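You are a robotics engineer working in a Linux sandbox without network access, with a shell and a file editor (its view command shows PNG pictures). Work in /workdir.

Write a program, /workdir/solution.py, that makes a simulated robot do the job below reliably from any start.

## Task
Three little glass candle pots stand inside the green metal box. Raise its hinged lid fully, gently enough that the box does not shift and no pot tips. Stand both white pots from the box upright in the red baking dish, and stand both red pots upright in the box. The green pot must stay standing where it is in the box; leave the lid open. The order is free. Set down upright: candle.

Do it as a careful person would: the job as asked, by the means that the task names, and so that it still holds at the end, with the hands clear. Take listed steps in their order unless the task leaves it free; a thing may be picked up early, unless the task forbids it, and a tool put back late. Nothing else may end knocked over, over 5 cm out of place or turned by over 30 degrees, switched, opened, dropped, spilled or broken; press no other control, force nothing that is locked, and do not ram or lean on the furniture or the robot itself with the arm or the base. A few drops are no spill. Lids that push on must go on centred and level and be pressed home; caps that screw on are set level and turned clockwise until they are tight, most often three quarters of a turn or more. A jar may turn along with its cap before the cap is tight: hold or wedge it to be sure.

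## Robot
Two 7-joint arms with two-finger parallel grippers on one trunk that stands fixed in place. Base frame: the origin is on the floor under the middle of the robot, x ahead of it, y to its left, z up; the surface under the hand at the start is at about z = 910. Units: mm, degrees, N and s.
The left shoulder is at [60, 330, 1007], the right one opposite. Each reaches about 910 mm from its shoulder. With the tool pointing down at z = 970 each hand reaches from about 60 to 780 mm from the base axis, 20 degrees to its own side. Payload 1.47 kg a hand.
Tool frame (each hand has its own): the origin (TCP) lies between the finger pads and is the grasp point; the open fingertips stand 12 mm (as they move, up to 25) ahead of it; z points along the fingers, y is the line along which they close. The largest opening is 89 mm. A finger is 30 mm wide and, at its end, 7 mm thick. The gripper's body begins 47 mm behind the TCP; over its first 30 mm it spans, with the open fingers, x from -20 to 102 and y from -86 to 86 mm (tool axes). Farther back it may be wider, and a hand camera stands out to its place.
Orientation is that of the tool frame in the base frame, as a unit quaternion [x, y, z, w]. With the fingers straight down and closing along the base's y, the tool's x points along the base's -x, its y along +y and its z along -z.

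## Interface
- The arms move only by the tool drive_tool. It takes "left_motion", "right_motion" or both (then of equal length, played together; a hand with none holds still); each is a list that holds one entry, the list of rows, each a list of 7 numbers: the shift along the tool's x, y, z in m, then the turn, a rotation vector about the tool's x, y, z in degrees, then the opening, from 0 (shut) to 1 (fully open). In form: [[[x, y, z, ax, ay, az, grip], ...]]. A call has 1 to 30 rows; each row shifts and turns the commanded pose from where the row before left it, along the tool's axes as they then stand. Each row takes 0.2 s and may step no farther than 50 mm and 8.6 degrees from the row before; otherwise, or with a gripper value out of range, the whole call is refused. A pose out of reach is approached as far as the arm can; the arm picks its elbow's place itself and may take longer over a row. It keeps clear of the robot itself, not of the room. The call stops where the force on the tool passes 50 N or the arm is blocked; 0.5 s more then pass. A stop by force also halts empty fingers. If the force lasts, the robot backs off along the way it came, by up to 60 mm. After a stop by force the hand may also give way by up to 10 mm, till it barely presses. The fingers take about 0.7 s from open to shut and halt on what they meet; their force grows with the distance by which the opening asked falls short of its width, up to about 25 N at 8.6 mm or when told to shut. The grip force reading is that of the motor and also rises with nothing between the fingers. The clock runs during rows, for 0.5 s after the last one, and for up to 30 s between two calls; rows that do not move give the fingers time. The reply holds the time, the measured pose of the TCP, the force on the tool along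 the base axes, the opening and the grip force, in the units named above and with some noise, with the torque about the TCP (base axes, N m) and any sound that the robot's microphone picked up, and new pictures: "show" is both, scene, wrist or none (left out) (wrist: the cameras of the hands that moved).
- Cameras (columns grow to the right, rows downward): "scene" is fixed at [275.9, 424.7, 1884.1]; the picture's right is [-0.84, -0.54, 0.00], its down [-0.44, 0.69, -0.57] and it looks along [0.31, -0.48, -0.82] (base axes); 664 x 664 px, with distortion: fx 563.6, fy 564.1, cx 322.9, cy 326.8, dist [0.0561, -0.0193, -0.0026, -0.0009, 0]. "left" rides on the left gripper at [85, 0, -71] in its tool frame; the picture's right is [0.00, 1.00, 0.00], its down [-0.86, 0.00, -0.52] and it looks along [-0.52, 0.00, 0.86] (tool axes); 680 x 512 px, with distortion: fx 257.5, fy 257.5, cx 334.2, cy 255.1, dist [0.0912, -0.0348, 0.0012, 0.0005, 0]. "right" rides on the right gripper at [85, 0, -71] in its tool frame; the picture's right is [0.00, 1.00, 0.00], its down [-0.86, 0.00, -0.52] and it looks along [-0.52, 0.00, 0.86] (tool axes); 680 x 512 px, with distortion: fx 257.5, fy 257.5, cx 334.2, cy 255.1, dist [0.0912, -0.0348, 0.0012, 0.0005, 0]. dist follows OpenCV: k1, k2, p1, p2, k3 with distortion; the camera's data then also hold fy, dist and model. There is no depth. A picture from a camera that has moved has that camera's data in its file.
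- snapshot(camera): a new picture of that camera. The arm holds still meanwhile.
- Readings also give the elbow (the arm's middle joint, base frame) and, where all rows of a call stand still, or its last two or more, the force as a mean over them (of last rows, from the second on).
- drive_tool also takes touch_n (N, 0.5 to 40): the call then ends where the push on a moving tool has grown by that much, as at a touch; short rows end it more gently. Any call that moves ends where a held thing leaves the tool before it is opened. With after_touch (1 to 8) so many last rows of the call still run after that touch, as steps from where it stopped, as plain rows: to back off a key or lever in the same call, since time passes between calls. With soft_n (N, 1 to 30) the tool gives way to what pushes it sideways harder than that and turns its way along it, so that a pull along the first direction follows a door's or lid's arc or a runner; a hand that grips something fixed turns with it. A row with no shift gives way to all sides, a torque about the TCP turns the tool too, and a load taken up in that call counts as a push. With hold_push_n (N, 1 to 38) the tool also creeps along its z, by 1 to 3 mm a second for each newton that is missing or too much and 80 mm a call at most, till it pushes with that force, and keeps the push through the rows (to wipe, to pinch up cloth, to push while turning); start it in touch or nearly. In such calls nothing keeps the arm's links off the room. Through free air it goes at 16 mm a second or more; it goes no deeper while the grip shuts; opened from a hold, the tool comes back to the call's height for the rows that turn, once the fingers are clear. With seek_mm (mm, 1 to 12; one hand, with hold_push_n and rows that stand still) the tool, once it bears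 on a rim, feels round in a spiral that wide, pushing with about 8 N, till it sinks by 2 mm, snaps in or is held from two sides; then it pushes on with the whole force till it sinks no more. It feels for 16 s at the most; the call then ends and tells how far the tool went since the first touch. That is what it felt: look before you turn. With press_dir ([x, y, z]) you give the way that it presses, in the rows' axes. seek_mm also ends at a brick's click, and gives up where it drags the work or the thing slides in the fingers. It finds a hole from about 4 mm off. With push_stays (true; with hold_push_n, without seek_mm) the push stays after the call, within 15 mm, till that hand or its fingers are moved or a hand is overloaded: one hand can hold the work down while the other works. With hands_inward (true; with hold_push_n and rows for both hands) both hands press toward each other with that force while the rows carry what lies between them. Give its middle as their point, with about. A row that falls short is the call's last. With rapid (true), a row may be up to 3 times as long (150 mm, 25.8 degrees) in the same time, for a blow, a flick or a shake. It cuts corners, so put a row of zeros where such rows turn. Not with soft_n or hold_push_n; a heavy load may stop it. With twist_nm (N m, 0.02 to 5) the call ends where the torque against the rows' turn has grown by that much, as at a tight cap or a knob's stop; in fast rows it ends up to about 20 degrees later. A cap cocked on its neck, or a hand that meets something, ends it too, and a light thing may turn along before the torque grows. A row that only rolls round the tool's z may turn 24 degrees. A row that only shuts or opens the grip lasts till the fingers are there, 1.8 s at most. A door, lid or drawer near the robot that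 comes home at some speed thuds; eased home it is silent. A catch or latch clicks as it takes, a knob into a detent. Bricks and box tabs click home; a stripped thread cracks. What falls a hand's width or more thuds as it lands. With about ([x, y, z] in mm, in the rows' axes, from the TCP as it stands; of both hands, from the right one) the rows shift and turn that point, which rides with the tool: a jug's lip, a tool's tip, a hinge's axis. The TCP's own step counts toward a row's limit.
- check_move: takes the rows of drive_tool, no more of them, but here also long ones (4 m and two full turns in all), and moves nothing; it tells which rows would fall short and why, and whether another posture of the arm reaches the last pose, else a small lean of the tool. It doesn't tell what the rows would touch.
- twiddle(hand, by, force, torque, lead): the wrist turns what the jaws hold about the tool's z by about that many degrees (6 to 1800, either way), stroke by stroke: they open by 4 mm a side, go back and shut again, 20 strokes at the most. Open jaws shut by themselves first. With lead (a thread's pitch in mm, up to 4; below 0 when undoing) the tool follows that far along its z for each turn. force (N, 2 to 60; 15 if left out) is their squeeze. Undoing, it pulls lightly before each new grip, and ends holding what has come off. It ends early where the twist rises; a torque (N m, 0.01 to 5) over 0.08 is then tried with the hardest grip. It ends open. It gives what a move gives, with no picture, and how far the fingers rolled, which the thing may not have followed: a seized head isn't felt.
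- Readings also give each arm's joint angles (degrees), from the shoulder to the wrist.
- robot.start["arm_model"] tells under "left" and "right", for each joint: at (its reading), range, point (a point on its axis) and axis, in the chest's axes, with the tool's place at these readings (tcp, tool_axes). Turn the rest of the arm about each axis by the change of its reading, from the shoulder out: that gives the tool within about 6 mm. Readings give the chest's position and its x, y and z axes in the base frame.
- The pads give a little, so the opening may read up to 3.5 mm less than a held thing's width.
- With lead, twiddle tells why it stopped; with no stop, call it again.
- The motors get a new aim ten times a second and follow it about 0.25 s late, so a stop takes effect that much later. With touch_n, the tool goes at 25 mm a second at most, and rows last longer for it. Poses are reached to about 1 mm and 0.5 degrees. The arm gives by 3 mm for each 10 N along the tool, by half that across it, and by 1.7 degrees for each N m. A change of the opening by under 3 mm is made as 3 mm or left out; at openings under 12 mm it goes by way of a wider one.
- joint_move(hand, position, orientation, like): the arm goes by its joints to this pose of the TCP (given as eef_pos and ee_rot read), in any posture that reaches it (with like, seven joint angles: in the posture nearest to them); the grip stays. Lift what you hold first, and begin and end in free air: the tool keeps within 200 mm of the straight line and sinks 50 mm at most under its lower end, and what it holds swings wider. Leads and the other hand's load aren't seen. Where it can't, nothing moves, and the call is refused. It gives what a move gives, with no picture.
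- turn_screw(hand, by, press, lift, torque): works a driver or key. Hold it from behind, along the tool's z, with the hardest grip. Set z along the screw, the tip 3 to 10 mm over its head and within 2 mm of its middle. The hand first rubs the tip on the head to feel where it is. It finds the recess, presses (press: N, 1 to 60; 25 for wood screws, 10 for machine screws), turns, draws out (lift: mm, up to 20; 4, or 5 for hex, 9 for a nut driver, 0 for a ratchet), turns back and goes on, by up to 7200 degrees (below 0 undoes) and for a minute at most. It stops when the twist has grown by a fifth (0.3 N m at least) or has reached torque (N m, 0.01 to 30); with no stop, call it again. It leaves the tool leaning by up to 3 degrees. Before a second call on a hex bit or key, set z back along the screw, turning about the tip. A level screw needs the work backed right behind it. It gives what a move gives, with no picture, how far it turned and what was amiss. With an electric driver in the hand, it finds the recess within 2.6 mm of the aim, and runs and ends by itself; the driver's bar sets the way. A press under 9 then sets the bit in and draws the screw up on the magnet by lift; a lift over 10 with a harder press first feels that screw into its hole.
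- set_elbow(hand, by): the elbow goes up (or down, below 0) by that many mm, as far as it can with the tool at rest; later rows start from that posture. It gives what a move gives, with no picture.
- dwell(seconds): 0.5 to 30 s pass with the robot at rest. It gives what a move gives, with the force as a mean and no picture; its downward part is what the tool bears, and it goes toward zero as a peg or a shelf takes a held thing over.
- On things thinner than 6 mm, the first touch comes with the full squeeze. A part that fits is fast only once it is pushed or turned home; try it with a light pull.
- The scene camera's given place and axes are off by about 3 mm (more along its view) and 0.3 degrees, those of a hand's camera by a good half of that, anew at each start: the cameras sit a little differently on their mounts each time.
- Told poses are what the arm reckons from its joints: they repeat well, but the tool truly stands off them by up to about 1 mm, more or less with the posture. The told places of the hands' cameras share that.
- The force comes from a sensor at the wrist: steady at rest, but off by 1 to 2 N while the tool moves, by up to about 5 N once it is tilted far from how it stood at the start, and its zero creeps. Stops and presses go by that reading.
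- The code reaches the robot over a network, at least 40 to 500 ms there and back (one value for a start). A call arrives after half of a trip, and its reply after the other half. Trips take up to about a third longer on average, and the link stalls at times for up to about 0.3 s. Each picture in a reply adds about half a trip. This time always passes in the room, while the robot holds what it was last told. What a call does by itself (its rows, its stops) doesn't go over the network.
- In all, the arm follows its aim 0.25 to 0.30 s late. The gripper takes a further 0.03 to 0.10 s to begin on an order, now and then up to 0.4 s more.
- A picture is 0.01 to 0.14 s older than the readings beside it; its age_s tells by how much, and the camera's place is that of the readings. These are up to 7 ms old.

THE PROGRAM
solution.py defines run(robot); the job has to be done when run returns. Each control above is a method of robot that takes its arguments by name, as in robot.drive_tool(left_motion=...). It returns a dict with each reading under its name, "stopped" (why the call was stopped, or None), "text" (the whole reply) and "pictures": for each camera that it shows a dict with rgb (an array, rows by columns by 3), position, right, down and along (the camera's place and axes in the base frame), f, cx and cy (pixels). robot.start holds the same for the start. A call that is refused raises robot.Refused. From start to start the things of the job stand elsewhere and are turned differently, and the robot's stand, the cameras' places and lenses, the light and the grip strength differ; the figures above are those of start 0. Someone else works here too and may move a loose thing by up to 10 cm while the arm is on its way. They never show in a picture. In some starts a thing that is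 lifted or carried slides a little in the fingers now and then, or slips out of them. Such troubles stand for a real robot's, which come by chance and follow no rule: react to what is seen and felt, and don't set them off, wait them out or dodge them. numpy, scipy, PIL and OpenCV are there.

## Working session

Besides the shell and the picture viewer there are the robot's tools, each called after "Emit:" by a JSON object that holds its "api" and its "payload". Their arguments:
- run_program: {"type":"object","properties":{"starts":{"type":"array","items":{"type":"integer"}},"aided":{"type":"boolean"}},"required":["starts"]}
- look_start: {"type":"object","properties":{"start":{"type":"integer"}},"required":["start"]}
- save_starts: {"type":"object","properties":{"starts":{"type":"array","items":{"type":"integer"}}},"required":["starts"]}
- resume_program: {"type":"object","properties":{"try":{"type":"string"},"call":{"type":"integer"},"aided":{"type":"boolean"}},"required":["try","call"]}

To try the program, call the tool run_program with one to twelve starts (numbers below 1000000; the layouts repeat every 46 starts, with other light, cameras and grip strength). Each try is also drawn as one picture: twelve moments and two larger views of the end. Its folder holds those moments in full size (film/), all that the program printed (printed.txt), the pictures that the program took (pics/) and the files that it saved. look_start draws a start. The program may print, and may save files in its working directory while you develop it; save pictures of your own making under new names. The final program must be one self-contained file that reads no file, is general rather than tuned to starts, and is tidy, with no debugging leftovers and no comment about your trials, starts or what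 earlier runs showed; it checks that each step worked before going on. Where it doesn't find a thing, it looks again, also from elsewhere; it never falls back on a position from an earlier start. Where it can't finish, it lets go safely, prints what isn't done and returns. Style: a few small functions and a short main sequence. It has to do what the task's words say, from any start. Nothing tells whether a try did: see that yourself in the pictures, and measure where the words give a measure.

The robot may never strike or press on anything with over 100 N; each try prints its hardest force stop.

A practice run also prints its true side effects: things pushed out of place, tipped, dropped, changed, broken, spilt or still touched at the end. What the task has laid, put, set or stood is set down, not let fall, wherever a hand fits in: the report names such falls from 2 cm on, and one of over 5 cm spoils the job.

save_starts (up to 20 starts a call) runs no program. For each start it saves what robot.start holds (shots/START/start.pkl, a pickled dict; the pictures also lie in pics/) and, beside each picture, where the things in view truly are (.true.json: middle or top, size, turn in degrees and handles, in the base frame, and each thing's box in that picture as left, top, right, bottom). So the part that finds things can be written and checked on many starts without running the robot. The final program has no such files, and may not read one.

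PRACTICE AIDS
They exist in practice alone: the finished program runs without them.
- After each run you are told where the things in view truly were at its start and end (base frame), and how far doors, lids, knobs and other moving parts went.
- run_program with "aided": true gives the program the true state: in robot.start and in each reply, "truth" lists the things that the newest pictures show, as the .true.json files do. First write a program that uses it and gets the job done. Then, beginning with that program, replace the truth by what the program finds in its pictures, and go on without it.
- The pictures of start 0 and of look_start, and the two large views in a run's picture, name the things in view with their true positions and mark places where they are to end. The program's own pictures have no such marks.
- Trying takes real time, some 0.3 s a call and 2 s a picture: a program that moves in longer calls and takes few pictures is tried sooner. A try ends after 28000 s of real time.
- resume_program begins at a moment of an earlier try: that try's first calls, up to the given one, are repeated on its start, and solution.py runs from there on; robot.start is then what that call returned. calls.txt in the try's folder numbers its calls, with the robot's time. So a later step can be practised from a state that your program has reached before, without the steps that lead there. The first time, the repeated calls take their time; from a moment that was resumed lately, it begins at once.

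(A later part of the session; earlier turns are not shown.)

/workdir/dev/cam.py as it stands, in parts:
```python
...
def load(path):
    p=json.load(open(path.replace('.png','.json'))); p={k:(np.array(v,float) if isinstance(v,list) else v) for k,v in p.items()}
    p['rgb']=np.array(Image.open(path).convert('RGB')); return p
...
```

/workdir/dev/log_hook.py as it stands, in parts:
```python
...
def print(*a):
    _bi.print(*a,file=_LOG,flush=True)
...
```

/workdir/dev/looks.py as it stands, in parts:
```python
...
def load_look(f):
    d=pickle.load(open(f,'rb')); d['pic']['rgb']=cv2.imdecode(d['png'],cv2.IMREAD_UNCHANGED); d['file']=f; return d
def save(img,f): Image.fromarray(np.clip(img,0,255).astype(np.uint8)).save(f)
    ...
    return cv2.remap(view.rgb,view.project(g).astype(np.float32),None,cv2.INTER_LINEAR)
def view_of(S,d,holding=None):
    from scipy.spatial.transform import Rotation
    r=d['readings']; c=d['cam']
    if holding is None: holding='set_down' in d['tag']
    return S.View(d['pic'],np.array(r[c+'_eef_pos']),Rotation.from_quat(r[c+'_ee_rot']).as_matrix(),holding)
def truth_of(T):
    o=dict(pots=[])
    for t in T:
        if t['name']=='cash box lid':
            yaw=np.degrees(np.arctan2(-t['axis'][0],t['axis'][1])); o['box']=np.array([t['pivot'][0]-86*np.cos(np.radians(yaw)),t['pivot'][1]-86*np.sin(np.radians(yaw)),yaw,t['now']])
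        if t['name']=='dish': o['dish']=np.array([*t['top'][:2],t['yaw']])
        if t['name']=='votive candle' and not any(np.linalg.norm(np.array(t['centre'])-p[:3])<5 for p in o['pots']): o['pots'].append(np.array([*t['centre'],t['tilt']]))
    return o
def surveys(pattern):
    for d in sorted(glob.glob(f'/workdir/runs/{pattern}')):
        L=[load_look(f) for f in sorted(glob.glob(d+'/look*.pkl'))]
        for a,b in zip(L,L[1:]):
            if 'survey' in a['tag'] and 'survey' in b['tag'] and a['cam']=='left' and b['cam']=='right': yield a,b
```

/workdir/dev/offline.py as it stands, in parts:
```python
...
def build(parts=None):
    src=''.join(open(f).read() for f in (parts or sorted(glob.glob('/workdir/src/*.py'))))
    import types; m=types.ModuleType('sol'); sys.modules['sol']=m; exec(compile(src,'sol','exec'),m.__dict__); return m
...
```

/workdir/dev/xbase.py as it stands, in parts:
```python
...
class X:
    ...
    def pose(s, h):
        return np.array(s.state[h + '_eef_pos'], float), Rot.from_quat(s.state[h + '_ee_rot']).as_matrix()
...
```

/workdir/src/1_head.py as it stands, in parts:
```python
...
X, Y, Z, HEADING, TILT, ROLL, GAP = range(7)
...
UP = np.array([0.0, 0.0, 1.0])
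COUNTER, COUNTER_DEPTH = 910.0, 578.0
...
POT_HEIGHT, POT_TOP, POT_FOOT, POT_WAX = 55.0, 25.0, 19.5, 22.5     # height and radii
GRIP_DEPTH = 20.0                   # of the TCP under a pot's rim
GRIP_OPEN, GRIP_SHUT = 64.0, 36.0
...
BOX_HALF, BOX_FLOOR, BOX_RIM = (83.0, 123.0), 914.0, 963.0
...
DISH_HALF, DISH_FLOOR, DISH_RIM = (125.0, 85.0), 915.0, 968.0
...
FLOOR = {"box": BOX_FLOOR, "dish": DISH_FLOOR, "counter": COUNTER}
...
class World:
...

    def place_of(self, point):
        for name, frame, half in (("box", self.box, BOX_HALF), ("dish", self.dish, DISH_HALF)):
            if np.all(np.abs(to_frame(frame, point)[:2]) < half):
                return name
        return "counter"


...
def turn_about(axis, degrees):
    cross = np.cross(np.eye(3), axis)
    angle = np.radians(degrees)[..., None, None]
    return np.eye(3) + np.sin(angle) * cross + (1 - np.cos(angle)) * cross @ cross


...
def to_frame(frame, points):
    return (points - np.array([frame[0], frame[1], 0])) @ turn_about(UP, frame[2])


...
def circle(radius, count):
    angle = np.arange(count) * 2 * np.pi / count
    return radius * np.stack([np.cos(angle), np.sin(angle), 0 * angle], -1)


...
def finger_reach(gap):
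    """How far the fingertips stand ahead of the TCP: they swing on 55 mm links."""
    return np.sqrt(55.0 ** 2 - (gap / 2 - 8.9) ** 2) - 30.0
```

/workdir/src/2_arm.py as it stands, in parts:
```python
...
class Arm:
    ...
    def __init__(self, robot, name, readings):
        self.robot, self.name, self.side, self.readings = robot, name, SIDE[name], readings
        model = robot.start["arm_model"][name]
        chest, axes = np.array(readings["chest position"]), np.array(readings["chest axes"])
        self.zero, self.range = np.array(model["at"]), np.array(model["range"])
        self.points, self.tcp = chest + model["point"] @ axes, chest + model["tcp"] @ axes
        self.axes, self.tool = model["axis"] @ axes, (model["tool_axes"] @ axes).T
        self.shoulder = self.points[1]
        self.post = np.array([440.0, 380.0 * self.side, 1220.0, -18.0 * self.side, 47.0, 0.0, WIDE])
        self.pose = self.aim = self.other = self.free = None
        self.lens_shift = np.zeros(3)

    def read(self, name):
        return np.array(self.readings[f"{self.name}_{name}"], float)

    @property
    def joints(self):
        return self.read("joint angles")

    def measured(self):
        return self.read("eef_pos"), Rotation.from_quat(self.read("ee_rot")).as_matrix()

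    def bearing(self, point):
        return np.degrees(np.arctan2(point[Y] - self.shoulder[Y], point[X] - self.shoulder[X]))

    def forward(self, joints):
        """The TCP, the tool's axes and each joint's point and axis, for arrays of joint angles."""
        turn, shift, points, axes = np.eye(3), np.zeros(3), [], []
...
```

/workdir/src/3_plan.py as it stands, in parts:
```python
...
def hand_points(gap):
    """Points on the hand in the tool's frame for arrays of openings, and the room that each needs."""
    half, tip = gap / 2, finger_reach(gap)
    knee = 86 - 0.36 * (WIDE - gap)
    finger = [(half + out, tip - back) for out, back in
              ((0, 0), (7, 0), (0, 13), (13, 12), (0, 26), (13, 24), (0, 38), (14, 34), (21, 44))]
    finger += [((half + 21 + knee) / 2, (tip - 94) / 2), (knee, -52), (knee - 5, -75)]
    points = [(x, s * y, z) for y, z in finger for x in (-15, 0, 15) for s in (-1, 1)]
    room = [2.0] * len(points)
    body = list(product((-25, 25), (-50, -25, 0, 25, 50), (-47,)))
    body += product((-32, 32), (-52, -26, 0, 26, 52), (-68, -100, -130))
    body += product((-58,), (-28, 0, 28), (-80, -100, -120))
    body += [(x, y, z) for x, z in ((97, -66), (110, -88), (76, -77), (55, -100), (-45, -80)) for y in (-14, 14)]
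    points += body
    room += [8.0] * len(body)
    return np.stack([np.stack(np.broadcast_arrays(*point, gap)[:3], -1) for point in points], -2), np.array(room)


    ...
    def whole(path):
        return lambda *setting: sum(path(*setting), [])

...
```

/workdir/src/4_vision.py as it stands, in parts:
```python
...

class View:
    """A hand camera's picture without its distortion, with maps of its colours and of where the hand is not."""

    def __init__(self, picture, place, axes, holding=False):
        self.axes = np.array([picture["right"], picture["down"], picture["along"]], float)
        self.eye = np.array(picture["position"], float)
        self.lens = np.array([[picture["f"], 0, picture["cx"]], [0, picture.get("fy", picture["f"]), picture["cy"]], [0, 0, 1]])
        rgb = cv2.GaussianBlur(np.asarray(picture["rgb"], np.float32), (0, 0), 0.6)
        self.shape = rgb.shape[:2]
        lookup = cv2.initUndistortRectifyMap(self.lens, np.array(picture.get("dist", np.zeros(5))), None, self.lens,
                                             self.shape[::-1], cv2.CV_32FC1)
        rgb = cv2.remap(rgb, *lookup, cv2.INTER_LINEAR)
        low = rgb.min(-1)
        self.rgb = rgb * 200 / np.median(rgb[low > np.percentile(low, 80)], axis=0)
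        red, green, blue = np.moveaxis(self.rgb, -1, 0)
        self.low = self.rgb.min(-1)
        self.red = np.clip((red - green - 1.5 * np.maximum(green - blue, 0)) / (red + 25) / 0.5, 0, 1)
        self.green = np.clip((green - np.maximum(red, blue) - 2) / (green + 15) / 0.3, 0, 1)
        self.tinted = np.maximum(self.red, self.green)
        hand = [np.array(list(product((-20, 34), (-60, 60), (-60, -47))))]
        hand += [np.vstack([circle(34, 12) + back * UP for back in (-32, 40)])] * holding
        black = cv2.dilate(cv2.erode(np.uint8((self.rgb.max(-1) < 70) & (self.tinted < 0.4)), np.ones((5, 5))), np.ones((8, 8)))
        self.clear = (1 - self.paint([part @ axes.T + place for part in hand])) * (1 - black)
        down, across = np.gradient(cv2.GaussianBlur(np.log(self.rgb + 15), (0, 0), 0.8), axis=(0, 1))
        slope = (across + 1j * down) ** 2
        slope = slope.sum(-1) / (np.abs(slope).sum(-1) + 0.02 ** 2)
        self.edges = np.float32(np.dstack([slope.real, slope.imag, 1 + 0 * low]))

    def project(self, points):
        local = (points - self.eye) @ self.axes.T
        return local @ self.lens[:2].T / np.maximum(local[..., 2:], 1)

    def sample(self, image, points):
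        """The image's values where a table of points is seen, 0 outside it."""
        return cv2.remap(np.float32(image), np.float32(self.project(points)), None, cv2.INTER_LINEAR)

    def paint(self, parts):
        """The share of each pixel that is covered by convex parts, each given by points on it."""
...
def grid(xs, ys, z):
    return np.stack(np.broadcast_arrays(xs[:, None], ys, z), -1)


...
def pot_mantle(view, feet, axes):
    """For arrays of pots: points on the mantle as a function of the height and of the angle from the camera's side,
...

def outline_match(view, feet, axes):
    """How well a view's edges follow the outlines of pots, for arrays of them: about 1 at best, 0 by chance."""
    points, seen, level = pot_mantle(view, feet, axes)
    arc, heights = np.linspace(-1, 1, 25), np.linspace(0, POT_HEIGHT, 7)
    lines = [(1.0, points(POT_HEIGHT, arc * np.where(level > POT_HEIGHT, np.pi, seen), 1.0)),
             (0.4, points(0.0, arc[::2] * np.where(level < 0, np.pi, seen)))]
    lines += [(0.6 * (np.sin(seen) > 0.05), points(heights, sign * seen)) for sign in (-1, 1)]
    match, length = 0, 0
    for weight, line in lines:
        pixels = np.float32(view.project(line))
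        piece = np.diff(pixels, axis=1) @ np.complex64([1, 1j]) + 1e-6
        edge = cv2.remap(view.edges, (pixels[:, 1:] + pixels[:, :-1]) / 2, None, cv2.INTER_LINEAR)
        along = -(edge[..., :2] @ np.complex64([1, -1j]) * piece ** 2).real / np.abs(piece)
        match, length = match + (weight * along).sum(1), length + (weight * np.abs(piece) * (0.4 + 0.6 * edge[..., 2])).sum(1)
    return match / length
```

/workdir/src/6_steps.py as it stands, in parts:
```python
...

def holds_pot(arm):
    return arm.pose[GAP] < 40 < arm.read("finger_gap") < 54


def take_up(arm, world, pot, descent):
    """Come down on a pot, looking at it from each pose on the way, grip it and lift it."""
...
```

View /workdir/pics/m1.png

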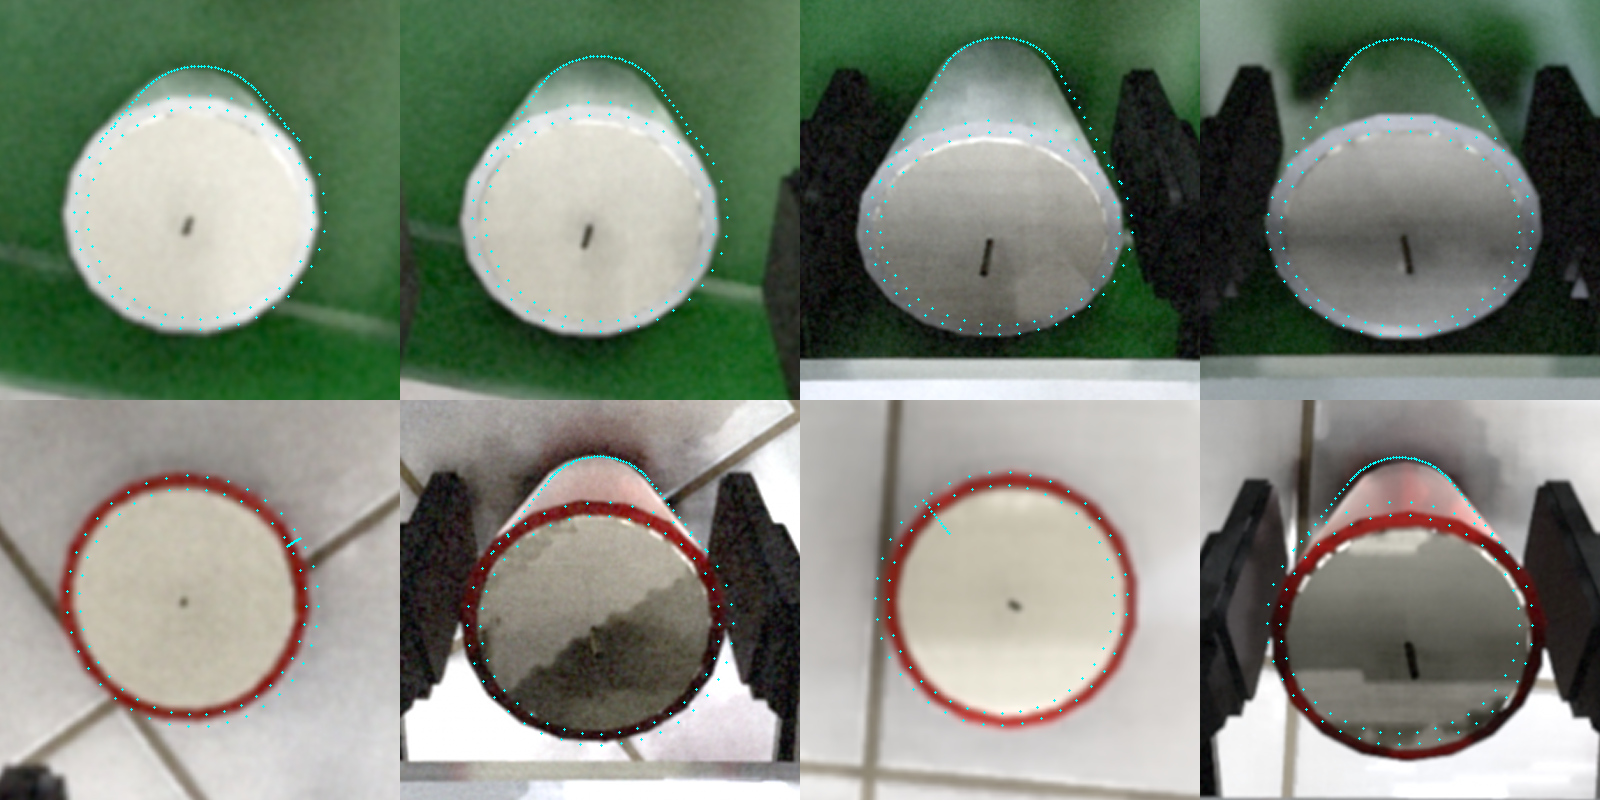

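```bash
cd /workdir; python - <<'E'
s=open('src/4_vision.py').read()
s=s.replace('''    lines = [(1.0, points(POT_HEIGHT, arc * np.where(level > POT_HEIGHT, np.pi, seen), 1.0)),
             (0.4, points(0.0, arc[::2] * np.where(level < 0, np.pi, seen)))]
''','''    rim = arc * np.where(level > POT_HEIGHT, np.pi, seen)
    lines = [(1.0, points(POT_HEIGHT, rim)), (0.4 * (level > POT_HEIGHT), points(POT_HEIGHT, rim, POT_TOP - POT_WAX)),
             (0.4, points(0.0, arc[::2] * np.where(level < 0, np.pi, seen)))]
''')
s+='''

def pots_at(world, numbers, lying):
    """The feet and the axes of resting pots, each given by its middle's x and y and, if it lies, its top's heading."""
    middles = numbers * (1, 1, 0)
    middles[:, Z] = world.floor(middles) + ((POT_FOOT + POT_TOP) / 2 if lying else POT_HEIGHT / 2)
    axes = turn_about(UP, numbers[:, 2]) @ (LYING if lying else UP)
    return middles - axes * POT_HEIGHT / 2, axes


def colours_of(view, foot, axis):
    """How red and how green a pot's glass looks, how pale its wax, and how dark the whole."""
    points, seen, level = pot_mantle(view, foot[None], axis[None])
    arc = np.linspace(-1, 1, 24)
    glass = np.hstack([points(height, 0.7 * arc * seen) for height in (32, 45)] * int(seen > 0.9)
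                      + [points(POT_HEIGHT, arc * np.pi, 1.2)] * int(level > POT_HEIGHT))
    wax = np.hstack([points(POT_HEIGHT, arc * np.pi, inset) for inset in (8, 15)])
    return np.median(view.sample(view.rgb, glass)[0], 0), np.median(view.sample(view.rgb, wax)[0], 0)


def search_pots(view, world, low, high, lying, count):
    """(match, foot, axis) for the best few outlines of pots with their middles between the corners low and high."""
    def match(numbers):
        return np.concatenate([outline_match(view, *pots_at(world, part, lying))
                               for part in np.array_split(numbers, len(numbers) // 5000 + 1)])

    step = np.clip(np.linalg.norm(view.eye - [*np.add(low, high) / 2, COUNTER]) / 120, 1.5, 4)
    spots = grid(*(np.arange(a, b + step, step) for a, b in zip(low, high)), 0.0).reshape(-1, 3)
    spots = spots[view.sample(view.clear, (spots + (COUNTER + 45) * UP)[:, None][:32000])[:, 0] > 0.5] if len(spots) < 32000 else spots
    numbers = np.vstack([spots + heading * UP for heading in (range(0, 360, 12) if lying else [0])])
    scores, found = match(numbers), []
    nudges = np.array(list(product((-1, 0, 1), (-1, 0, 1), (-2, 0, 2) if lying else [0])))
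    while len(found) < count and len(scores) and scores.max() > 0.3:
        best = numbers[scores.argmax()]
        for size in (2, 2, 1, 1, 0.5, 0.5):
            best = (best + size * nudges)[match(best + size * nudges).argmax()]
        found.append((match(best[None])[0], *np.array(pots_at(world, best[None], lying))[:, 0]))
        scores[np.linalg.norm((numbers - best)[:, :2], axis=1) < 30] = 0
    return found
'''
open('src/4_vision.py','w').write(s)
s=open('src/1_head.py').read()
s=s.replace('''    def place_of(self, point):
        for name, frame, half in (("box", self.box, BOX_HALF), ("dish", self.dish, DISH_HALF)):
            if np.all(np.abs(to_frame(frame, point)[:2]) < half):
                return name
        return "counter"
''','''    def place_of(self, points):
        inside = [np.all(np.abs(to_frame(frame, points)[..., :2]) < half, -1)
                  for frame, half in ((self.box, BOX_HALF), (self.dish, DISH_HALF))]
        return np.select(inside, ["box", "dish"], "counter")[()]

    def floor(self, points):
        places = self.place_of(points)
        return np.select([places == place for place in FLOOR], FLOOR.values())
''')
s=s.replace('''GRIP_DEPTH = 20.0 ''','''LYING = np.array([0.995, 0.0, 0.1])                                 # the axis of a pot on its side
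GRIP_DEPTH = 20.0 ''')
open('src/1_head.py','w').write(s)
E
sed -i 's/FLOOR.values())/list(FLOOR.values()))/' src/1_head.py
cat > dev/p4.py <<'E'
import sys; sys.path.insert(0,'dev')
from offline import *; from looks import *
S=build(); np.set_printoptions(precision=0,suppress=True,linewidth=200)
last=None
for pat in sys.argv[1:]:
  for a,b in surveys(pat):
    T=truth_of(a['truth']+b['truth']); key=(a['file'].split('/')[-2],T['box'][3]>50,len(T['pots']),sum(p[1]<-100 for p in T['pots']))
    if key==last: continue
    last=key; t0=time.time(); w=S.World(T['box'][:3],T['box'][3],T['dish'],[]); print(a['file'][14:-4],len(T['pots']))
    for v in (view_of(S,a),view_of(S,b)):
        o='';n=0
        for s,m,ax in S.search_pots(v,w,(300,-520),(1000,560),False,8):
            p=min(T['pots'],key=lambda p:np.linalg.norm(p[:2]-m[:2])); ok=np.linalg.norm(p[:2]-m[:2])<12; n+=not ok
            if ok or n<3: o+=f' | {s:.2f} '+(f'{m[:2]-p[:2]}' if ok else f'F{m[:2]}')
        print('    ',o,f'{time.time()-t0:.1f}s')
E
OMP_NUM_THREADS=1 python dev/p4.py 025_start18 025_start5 025_start14
```

```text
025_start18/look001 2
      | 0.83 [ 3. -0.] | 0.79 [5. 4.] | 0.50 F[ 648. -263.] | 0.48 F[ 864. -261.] 0.7s
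      | 0.75 [7. 9.] | 0.49 F[ 603. -278.] | 0.43 F[860. 448.] 1.2s
025_start18/look011 5
      | 0.95 [3. 2.] | 0.92 [2. 2.] | 0.91 [2. 2.] | 0.82 [5. 0.] | 0.82 [6. 3.] | 0.56 F[536. 240.] | 0.55 F[ 755. -117.] 0.6s
      | 0.83 [2. 6.] | 0.50 F[ 606. -279.] | 0.45 F[980. -80.] | 0.47 [2. 1.] 1.1s
025_start18/look019 5
      | 0.95 [3. 2.] | 0.91 [2. 2.] | 0.84 [4. 2.] | 0.79 [4. 3.] | 0.55 F[536. 240.] | 0.56 [2. 4.] | 0.51 F[835. 295.] 0.6s
      | 0.95 [3. 2.] | 0.82 [2. 6.] | 0.61 F[ 495. -236.] | 0.50 [3. 3.] | 0.48 F[ 605. -280.] 1.2s
025_start18/look027 5
      | 0.93 [3. 2.] | 0.87 [4. 3.] | 0.82 [5. 3.] | 0.56 [2. 4.] | 0.53 F[536. 238.] | 0.52 F[ 755. -118.] 0.6s
      | 0.96 [3. 2.] | 0.93 [3. 2.] | 0.64 F[ 546. -298.] | 0.62 F[ 496. -235.] | 0.55 [3. 6.] 1.2s
025_start5/look001 2
      | 0.87 [ 5. -2.] | 0.61 F[579. 536.] | 0.56 F[713. 304.] | 0.46 [ 0. -1.] 0.7s
      | 0.81 [ 5. -2.] | 0.46 F[ 712. -400.] | 0.45 F[782. 346.] 1.2s
025_start5/look008 5
      | 0.95 [ 1. -2.] | 0.93 [ 0. -2.] | 0.88 [ 4. -2.] | 0.86 [ 2. -4.] | 0.59 F[712. 304.] | 0.54 F[582. 536.] 0.6s
      | 0.94 [2. 0.] | 0.93 [2. 0.] | 0.90 [4. 0.] | 0.81 [ 4. -2.] | 0.44 F[ 423. -264.] | 0.44 F[779. 346.] 1.1s
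025_start14/look001 2
      | 0.86 [-0. -5.] | 0.81 [ 6. -1.] | 0.55 F[768. 394.] | 0.50 F[573. 159.] 0.6s
      | 0.83 [0. 6.] | 0.73 F[815. 404.] | 0.53 F[ 719. -302.] 1.1s
025_start14/look014 5
      | 0.97 [ 0. -6.] | 0.92 [-1. -6.] | 0.90 [ 0. -6.] | 0.84 [ 5. -4.] | 0.80 [ 2. -3.] | 0.53 F[1000.  168.] | 0.53 F[768. 395.] 0.6s
      | 0.91 [2. 6.] | 0.89 [3. 4.] | 0.82 [2. 2.] | 0.83 F[691. 287.] | 0.74 [6. 8.] | 0.56 F[ 722. -302.] 1.1s
```

```bash
cd /workdir; python - <<'E'
s=open('src/4_vision.py').read()
s=s.replace("def __init__(self, picture, place, axes, holding=False):","def __init__(self, picture, place, axes, gap):")
i=s.index("        hand = [np.array(list(product((-20, 34)"); j=s.index("        down, across = np.gradient")
s=s[:i]+'''        half, tip = gap / 2, finger_reach(gap)
        parts = [[(x, side * y, z) for x in (-17, 17) for y, z in part] for side in (-1, 1) for part in (
            ((half - 1, tip + 2), (half + 9, tip + 2), (half - 1, tip - 40), (half + 19, tip - 40)),
            ((half, tip - 34), (half + 20, tip - 30), (8, -60), (88, -55)))]
        parts += [list(product((-20, 34), (-60, 60), (-60, -47)))]
        parts += [np.vstack([circle(34, 12) + back * UP for back in (-32, 40)])] * (40 < gap < 54)
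        self.clear = 1 - self.paint([np.array(part) @ axes.T + place for part in parts])
'''+s[j:]
s=s.replace("np.float32(np.dstack([slope.real, slope.imag, 1 + 0 * low]))","np.float32(np.dstack([slope.real * self.clear, slope.imag * self.clear, self.clear]))")
open('src/4_vision.py','w').write(s)
s=open('dev/looks.py').read()
s=s.replace(".as_matrix(),holding)",".as_matrix(),r[c+'_finger_gap'])")
open('dev/looks.py','w').write(s)
E
cat > dev/p5.py <<'E'
import sys; sys.path.insert(0,'dev')
from offline import *; from looks import *
S=build(); ims=[]
for f in sys.argv[1:]:
    d=load_look(f); v=view_of(S,d); im=np.clip(v.rgb/230,0,1)**.5*255; im[(v.clear>0.1)&(v.clear<0.9)]=(0,255,255); ims.append(cv2.resize(im,None,fx=.75,fy=.75,interpolation=cv2.INTER_AREA))
ims+=[ims[0]*0]*(-len(ims)%3)
save(np.vstack([np.hstack(ims[i:i+3]) for i in range(0,len(ims),3)]),'pics/m1.png')
E
OMP_NUM_THREADS=1 python dev/p5.py runs/025_start18/look0{11,15,16}.pkl runs/025_start14/look0{57,18,24}.pkl
```

```text
(no output)
```

View /workdir/pics/m1.png

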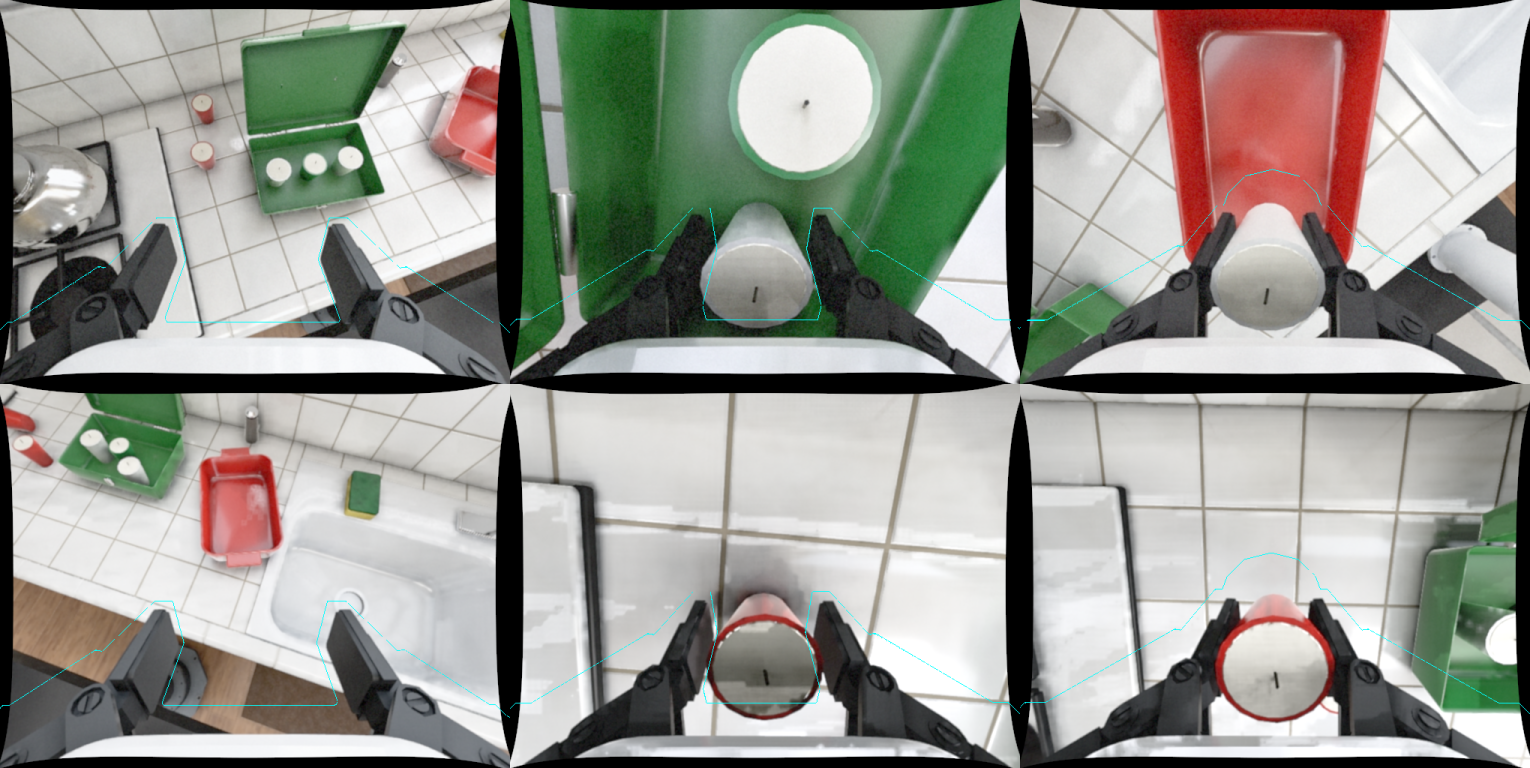

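```bash
cd /workdir; python - <<'E'
s=open('src/4_vision.py').read()
i=s.index("class View"); j=s.index("    def project(self")
s=s[:i]+'''def hand_parts(gap):
    """What the hand shows of itself to its camera, as convex parts in the tool's frame."""
    half, tip = gap / 2, finger_reach(gap)
    finger = (((half, tip + 1), (half + 9, tip + 1), (half, tip - 40), (half + 17, tip - 40)),
              ((half + 3, tip - 34), (half + 18, tip - 32), (12, -60), (84, -58)))
    parts = [[(x, side * y, z) for x in (-16, 16) for y, z in part] for side in (-1, 1) for part in finger]
    return [np.array(part) for part in parts + [list(product((-20, 26), (-60, 60), (-60, -47)))]]


class View:
    """The picture that a hand's camera takes now, without its distortion, as maps of colours and edges."""

    def __init__(self, arm):
        picture = arm.robot.snapshot(camera=arm.name)["pictures"][arm.name]
        self.axes = np.array([picture["right"], picture["down"], picture["along"]], float)
        self.eye, self.shape = np.array(picture["position"], float), picture["rgb"].shape[:2]
        self.lens = np.array([[picture["f"], 0, picture["cx"]], [0, picture["fy"], picture["cy"]], [0, 0, 1]])
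        lookup = cv2.initUndistortRectifyMap(self.lens, np.array(picture["dist"]), None, self.lens,
                                             self.shape[::-1], cv2.CV_32FC1)
        rgb = cv2.remap(cv2.GaussianBlur(np.float32(picture["rgb"]), (0, 0), 0.6), *lookup, cv2.INTER_LINEAR)
        (place, axes), low = arm.measured(), rgb.min(-1)
        self.clear = cv2.erode(cv2.remap(1 + 0 * low, *lookup, cv2.INTER_NEAREST), np.ones((7, 7)))
        self.clear *= 1 - self.paint([part @ axes.T + place for part in hand_parts(arm.read("finger_gap"))])

        self.rgb = rgb * 200 / np.median(rgb[low > np.percentile(low, 80)], axis=0)
        red, green, blue = np.moveaxis(self.rgb, -1, 0)
        self.low = self.rgb.min(-1)
        self.red = np.clip((red - green - 1.5 * np.maximum(green - blue, 0)) / (red + 25) / 0.5, 0, 1)
        self.green = np.clip((green - np.maximum(red, blue) - 2) / (green + 15) / 0.3, 0, 1)

        down, across = np.gradient(cv2.GaussianBlur(np.log(self.rgb + 15), (0, 0), 0.8), axis=(0, 1))
        slope = (across + 1j * down) ** 2       # at twice its angle, so that a step up and a step down are alike
        slope = slope.sum(-1) / (np.abs(slope).sum(-1) + 0.02 ** 2)
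        self.edges = np.float32(np.dstack([slope.real, slope.imag, 1 + 0 * low]) * self.clear[..., None])
        if arm.holds_pot:
            self.clear *= 1 - self.paint([np.vstack([circle(34, 12) + back * UP for back in (-32, 40)]) @ axes.T + place])

'''+s[j:]
i=s.index("def outline_match"); j=s.index("def pots_at")
s=s[:i]+'''def edge_match(view, lines):
    """For arrays of lines: how much of their length in the picture runs along edges, and how much of it counts."""
    pixels = np.float32(view.project(lines))
    piece = np.diff(pixels, axis=1) @ np.complex64([1, 1j]) + 1e-6
    edge = cv2.remap(view.edges, (pixels[:, 1:] + pixels[:, :-1]) / 2, None, cv2.INTER_LINEAR)
    along = -(edge[..., :2] @ np.complex64([1, -1j]) * piece ** 2).real / np.abs(piece)
    return np.stack([along, np.abs(piece) * (0.4 + 0.6 * edge[..., 2])]).sum(-1)


def outline_match(view, feet, axes):
    """How well a view's edges follow the outlines of pots, for arrays of them: 1 at best, about 0 by chance."""
    points, seen, level = pot_mantle(view, feet, axes)
    arc, heights = np.linspace(-1, 1, 25), np.linspace(0, POT_HEIGHT, 7)
    top = arc * np.where(level > POT_HEIGHT, np.pi, seen)
    rim, wax = (edge_match(view, points(POT_HEIGHT, top, inset)) for inset in (0, POT_TOP - POT_WAX))
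    wax = np.where(level[:, 0] > POT_HEIGHT, wax, rim)
    total = np.where(rim[0] > wax[0], rim + 0.25 * wax, wax + 0.25 * rim)
    total += 0.4 * edge_match(view, points(0.0, arc[::2] * np.where(level < 0, np.pi, seen)))
    for side in (-1, 1):
        total += 0.7 * (seen[:, 0] > 0) * edge_match(view, points(heights, side * seen))
    return total[0] / total[1]


'''+s[j:]
s=s.replace('''    spots = spots[view.sample(view.clear, (spots + (COUNTER + 45) * UP)[:, None][:32000])[:, 0] > 0.5] if len(spots) < 32000 else spots
''','')
s=s.replace('''    spots = grid(*(np.arange(a, b + step, step) for a, b in zip(low, high)), 0.0).reshape(-1, 3)
''','''    spots = grid(*(np.arange(a, b + step, step) for a, b in zip(low, high)), 0.0)
    spots = spots[view.sample(view.clear, spots + (COUNTER + 45) * UP) > 0]
''')
i=s.index("def colours_of"); j=s.index("def search_pots")
s=s[:i]+'''def colours_of(view, foot, axis):
    points, seen, level = pot_mantle(view, foot[None], axis[None])
    arc = np.linspace(-1, 1, 24)
    glass = np.hstack([points(height, 0.7 * arc * seen) for height in (30, 42)])
    ring = points(POT_HEIGHT, arc * np.pi, 1.4)
    wax = np.hstack([points(POT_HEIGHT, arc * np.pi, inset) for inset in (8, 15)])
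    return [np.median(view.sample(view.rgb, p)[0], 0) for p in (glass,ring,wax)]+[seen[0,0]]


'''+s[j:]
open('src/4_vision.py','w').write(s)
s=open('src/2_arm.py').read()
s=s.replace('''    def measured(self):''','''    @property
    def holds_pot(self):
        return self.pose[GAP] < 40 < self.read("finger_gap") < 54

    def measured(self):''').replace("        self.lens_shift = np.zeros(3)\n","")
open('src/2_arm.py','w').write(s)
s=open('src/6_steps.py').read()
s=s.replace('''def holds_pot(arm):
    return arm.pose[GAP] < 40 < arm.read("finger_gap") < 54


''','').replace("holds_pot(arm)","arm.holds_pot")
open('src/6_steps.py','w').write(s)
s=open('dev/looks.py').read()
i=s.index("def view_of"); j=s.index("def truth_of")
s=s[:i]+'''class FakeArm:
    def __init__(s,d):
        from scipy.spatial.transform import Rotation
        s.d=d; s.name=d['cam']; s.robot=s; r=d['readings']; s.m=np.array(r[s.name+'_eef_pos']),Rotation.from_quat(r[s.name+'_ee_rot']).as_matrix()
        s.holds_pot=40<r[s.name+'_finger_gap']<54
    def snapshot(s,camera): return dict(pictures={camera:s.d['pic']})
    def measured(s): return s.m
    def read(s,n): return np.array(s.d['readings'][s.name+'_'+n],float)
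def view_of(S,d): return S.View(FakeArm(d))
'''+s[j:]
open('dev/looks.py','w').write(s)
E
cat > dev/p4.py <<'E'
import sys; sys.path.insert(0,'dev')
from offline import *; from looks import *
S=build(); np.set_printoptions(precision=0,suppress=True,linewidth=200)
last=None; R=[]
for pat in sys.argv[1:]:
  for a,b in surveys(pat):
    T=truth_of(a['truth']+b['truth']); key=(a['file'].split('/')[-2],T['box'][3]>50,len(T['pots']),round(sum(p[1] for p in T['pots'])/50))
    if key==last: continue
    last=key; w=S.World(T['box'][:3],T['box'][3],T['dish'],[])
    for v in (view_of(S,a),view_of(S,b)):
        for s,m,ax in S.search_pots(v,w,(300,-520),(1000,560),False,8):
            p=min(T['pots'],key=lambda p:np.linalg.norm(p[:2]-m[:2])); ok=np.linalg.norm(p[:2]-m[:2])<16
            g,r,x,seen=S.colours_of(v,m,ax); pl=w.place_of(m)
            R.append(('F' if not ok else 'green' if pl=='box' and np.linalg.norm((m-w.box)[:2])<20 else pl,s,np.linalg.norm(v.eye-m),seen,g,r,x))
pickle.dump(R,open('/tmp/R.pkl','wb'))
import matplotlib; matplotlib.use('Agg'); import matplotlib.pyplot as plt
fig,A=plt.subplots(2,3,figsize=(16,10)); A=A.ravel()
for k,c in dict(F='0.7',green='g',box='b',dish='m',counter='r').items():
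    r=[x for x in R if x[0]==k]; s,d,seen,g,ring,x=[np.array([q[i] for q in r]) for i in range(1,7)]
    A[0].plot(d,s,'.',c=c); A[1].plot(x.min(1)/x.max(1),x.min(1),'.',c=c); A[2].plot(np.log((g[:,0]+10)/(g[:,1]+10)),np.log((g[:,1]+10)/(x[:,1]+10)),'.',c=c)
    A[3].plot(ring[:,0]/x[:,0],ring[:,1]/x[:,1],'.',c=c); A[4].plot((x[:,:2].mean(1)-x[:,2])/x[:,1],s,'.',c=c); A[5].plot(d,ring.min(1)/x.min(1),'.',c=c)
for a,t in zip(A,['dist/score','wax sat/low','glass logR/G vs G/waxG','ring R/wax vs G/wax','cream/score','dist/ring low']): a.set_title(t); a.grid()
A[3].set_xlim(0,1.3);A[3].set_ylim(0,1.3);A[4].set_xlim(-.1,.2);A[5].set_ylim(0,1.3)
plt.tight_layout(); plt.savefig('pics/m1.png',dpi=90)
E
OMP_NUM_THREADS=1 python dev/p4.py '025*' '026*' 020_start2 '024*'
```

```text
Traceback (most recent call last):
  File "/workdir/dev/p4.py", line 16, in <module>
    import matplotlib; matplotlib.use('Agg'); import matplotlib.pyplot as plt
    ^^^^^^^^^^^^^^^^^
ModuleNotFoundError: No module named 'matplotlib'
```

View /workdir/pics/m1.png

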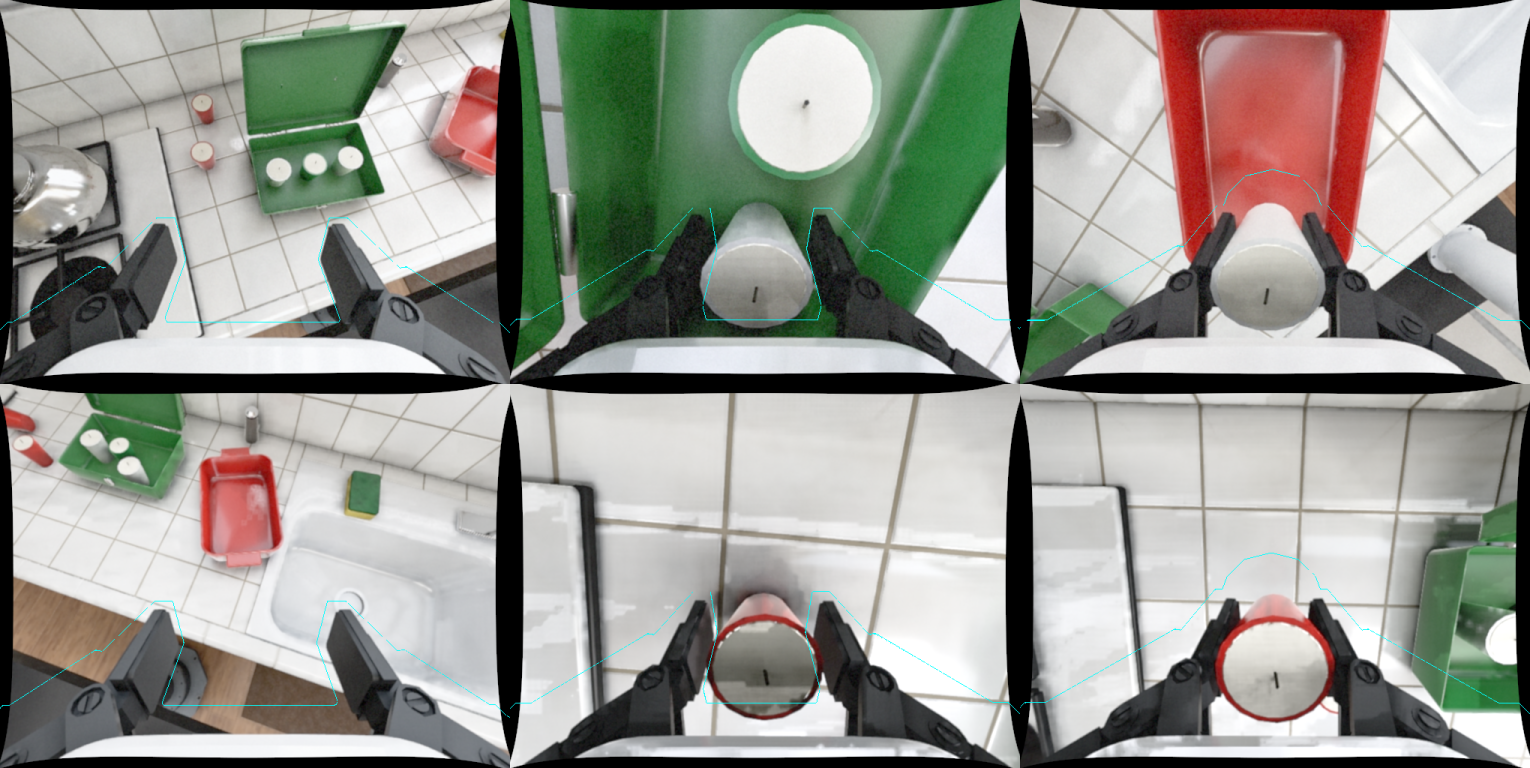

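```bash
cd /workdir; cat > dev/plot.py <<'E'
import cv2,numpy as np
def scatter(groups,title,xr,yr,W=500,H=400):
    im=np.full((H,W,3),255,np.uint8); P=lambda x,y:(int(40+(x-xr[0])/(xr[1]-xr[0])*(W-50)),int(H-25-(y-yr[0])/(yr[1]-yr[0])*(H-50)))
    for x in np.linspace(*xr,6): cv2.line(im,P(x,yr[0]),P(x,yr[1]),(225,)*3); cv2.putText(im,f'{x:.3g}',(P(x,0)[0]-12,H-8),0,.4,(0,0,0))
    for y in np.linspace(*yr,6): cv2.line(im,P(xr[0],y),P(xr[1],y),(225,)*3); cv2.putText(im,f'{y:.3g}',(2,P(0,y)[1]+4),0,.4,(0,0,0))
    for c,xs,ys in groups:
        for x,y in zip(xs,ys): cv2.circle(im,P(np.clip(x,*xr),np.clip(y,*yr)),2,c,-1)
    cv2.putText(im,title,(45,15),0,.5,(0,0,0)); return im
def sheet(ims,cols,f):
    ims=ims+[ims[0]*0]*(-len(ims)%cols); cv2.imwrite(f,np.vstack([np.hstack(ims[i:i+cols]) for i in range(0,len(ims),cols)])[...,::-1])
E
sed -i '/^import matplotlib/,$d' dev/p4.py
cat > dev/p4b.py <<'E'
import sys,pickle; sys.path.insert(0,'dev')
from plot import *
R=pickle.load(open('/tmp/R.pkl','rb')); G=[[] for _ in range(6)]
for k,c in dict(F=(170,170,170),green=(0,160,0),box=(0,0,255),dish=(255,0,255),counter=(255,0,0)).items():
    r=[x for x in R if x[0]==k]; s,d,seen,g,ring,x=[np.array([q[i] for q in r]) for i in range(1,7)]; x=x+1
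    for i,xy in enumerate([(d,s),(x.min(1)/x.max(1),x.min(1)),(np.log((g[:,0]+10)/(g[:,1]+10)),np.log((g[:,1]+10)/(x[:,1]+10))),(ring[:,0]/x[:,0],ring[:,1]/x[:,1]),((x[:,:2].mean(1)-x[:,2])/x[:,1],s),(d,ring.min(1)/x.min(1))]): G[i].append((c,*xy))
sheet([scatter(g,*a) for g,a in zip(G,[('dist/score',(200,950),(0,1)),('wax min/max vs low',(0,1),(0,250)),('glass logR/G vs logG/waxG',(-2,3),(-3,2)),('ring R/wax vs G/wax',(0,1.25),(0,1.25)),('cream/score',(-.1,.15),(0,1)),('dist/ring low',(200,950),(0,1.25))])],3,'pics/m1.png')
E
python dev/p4b.py
```

```text
(no output)
```

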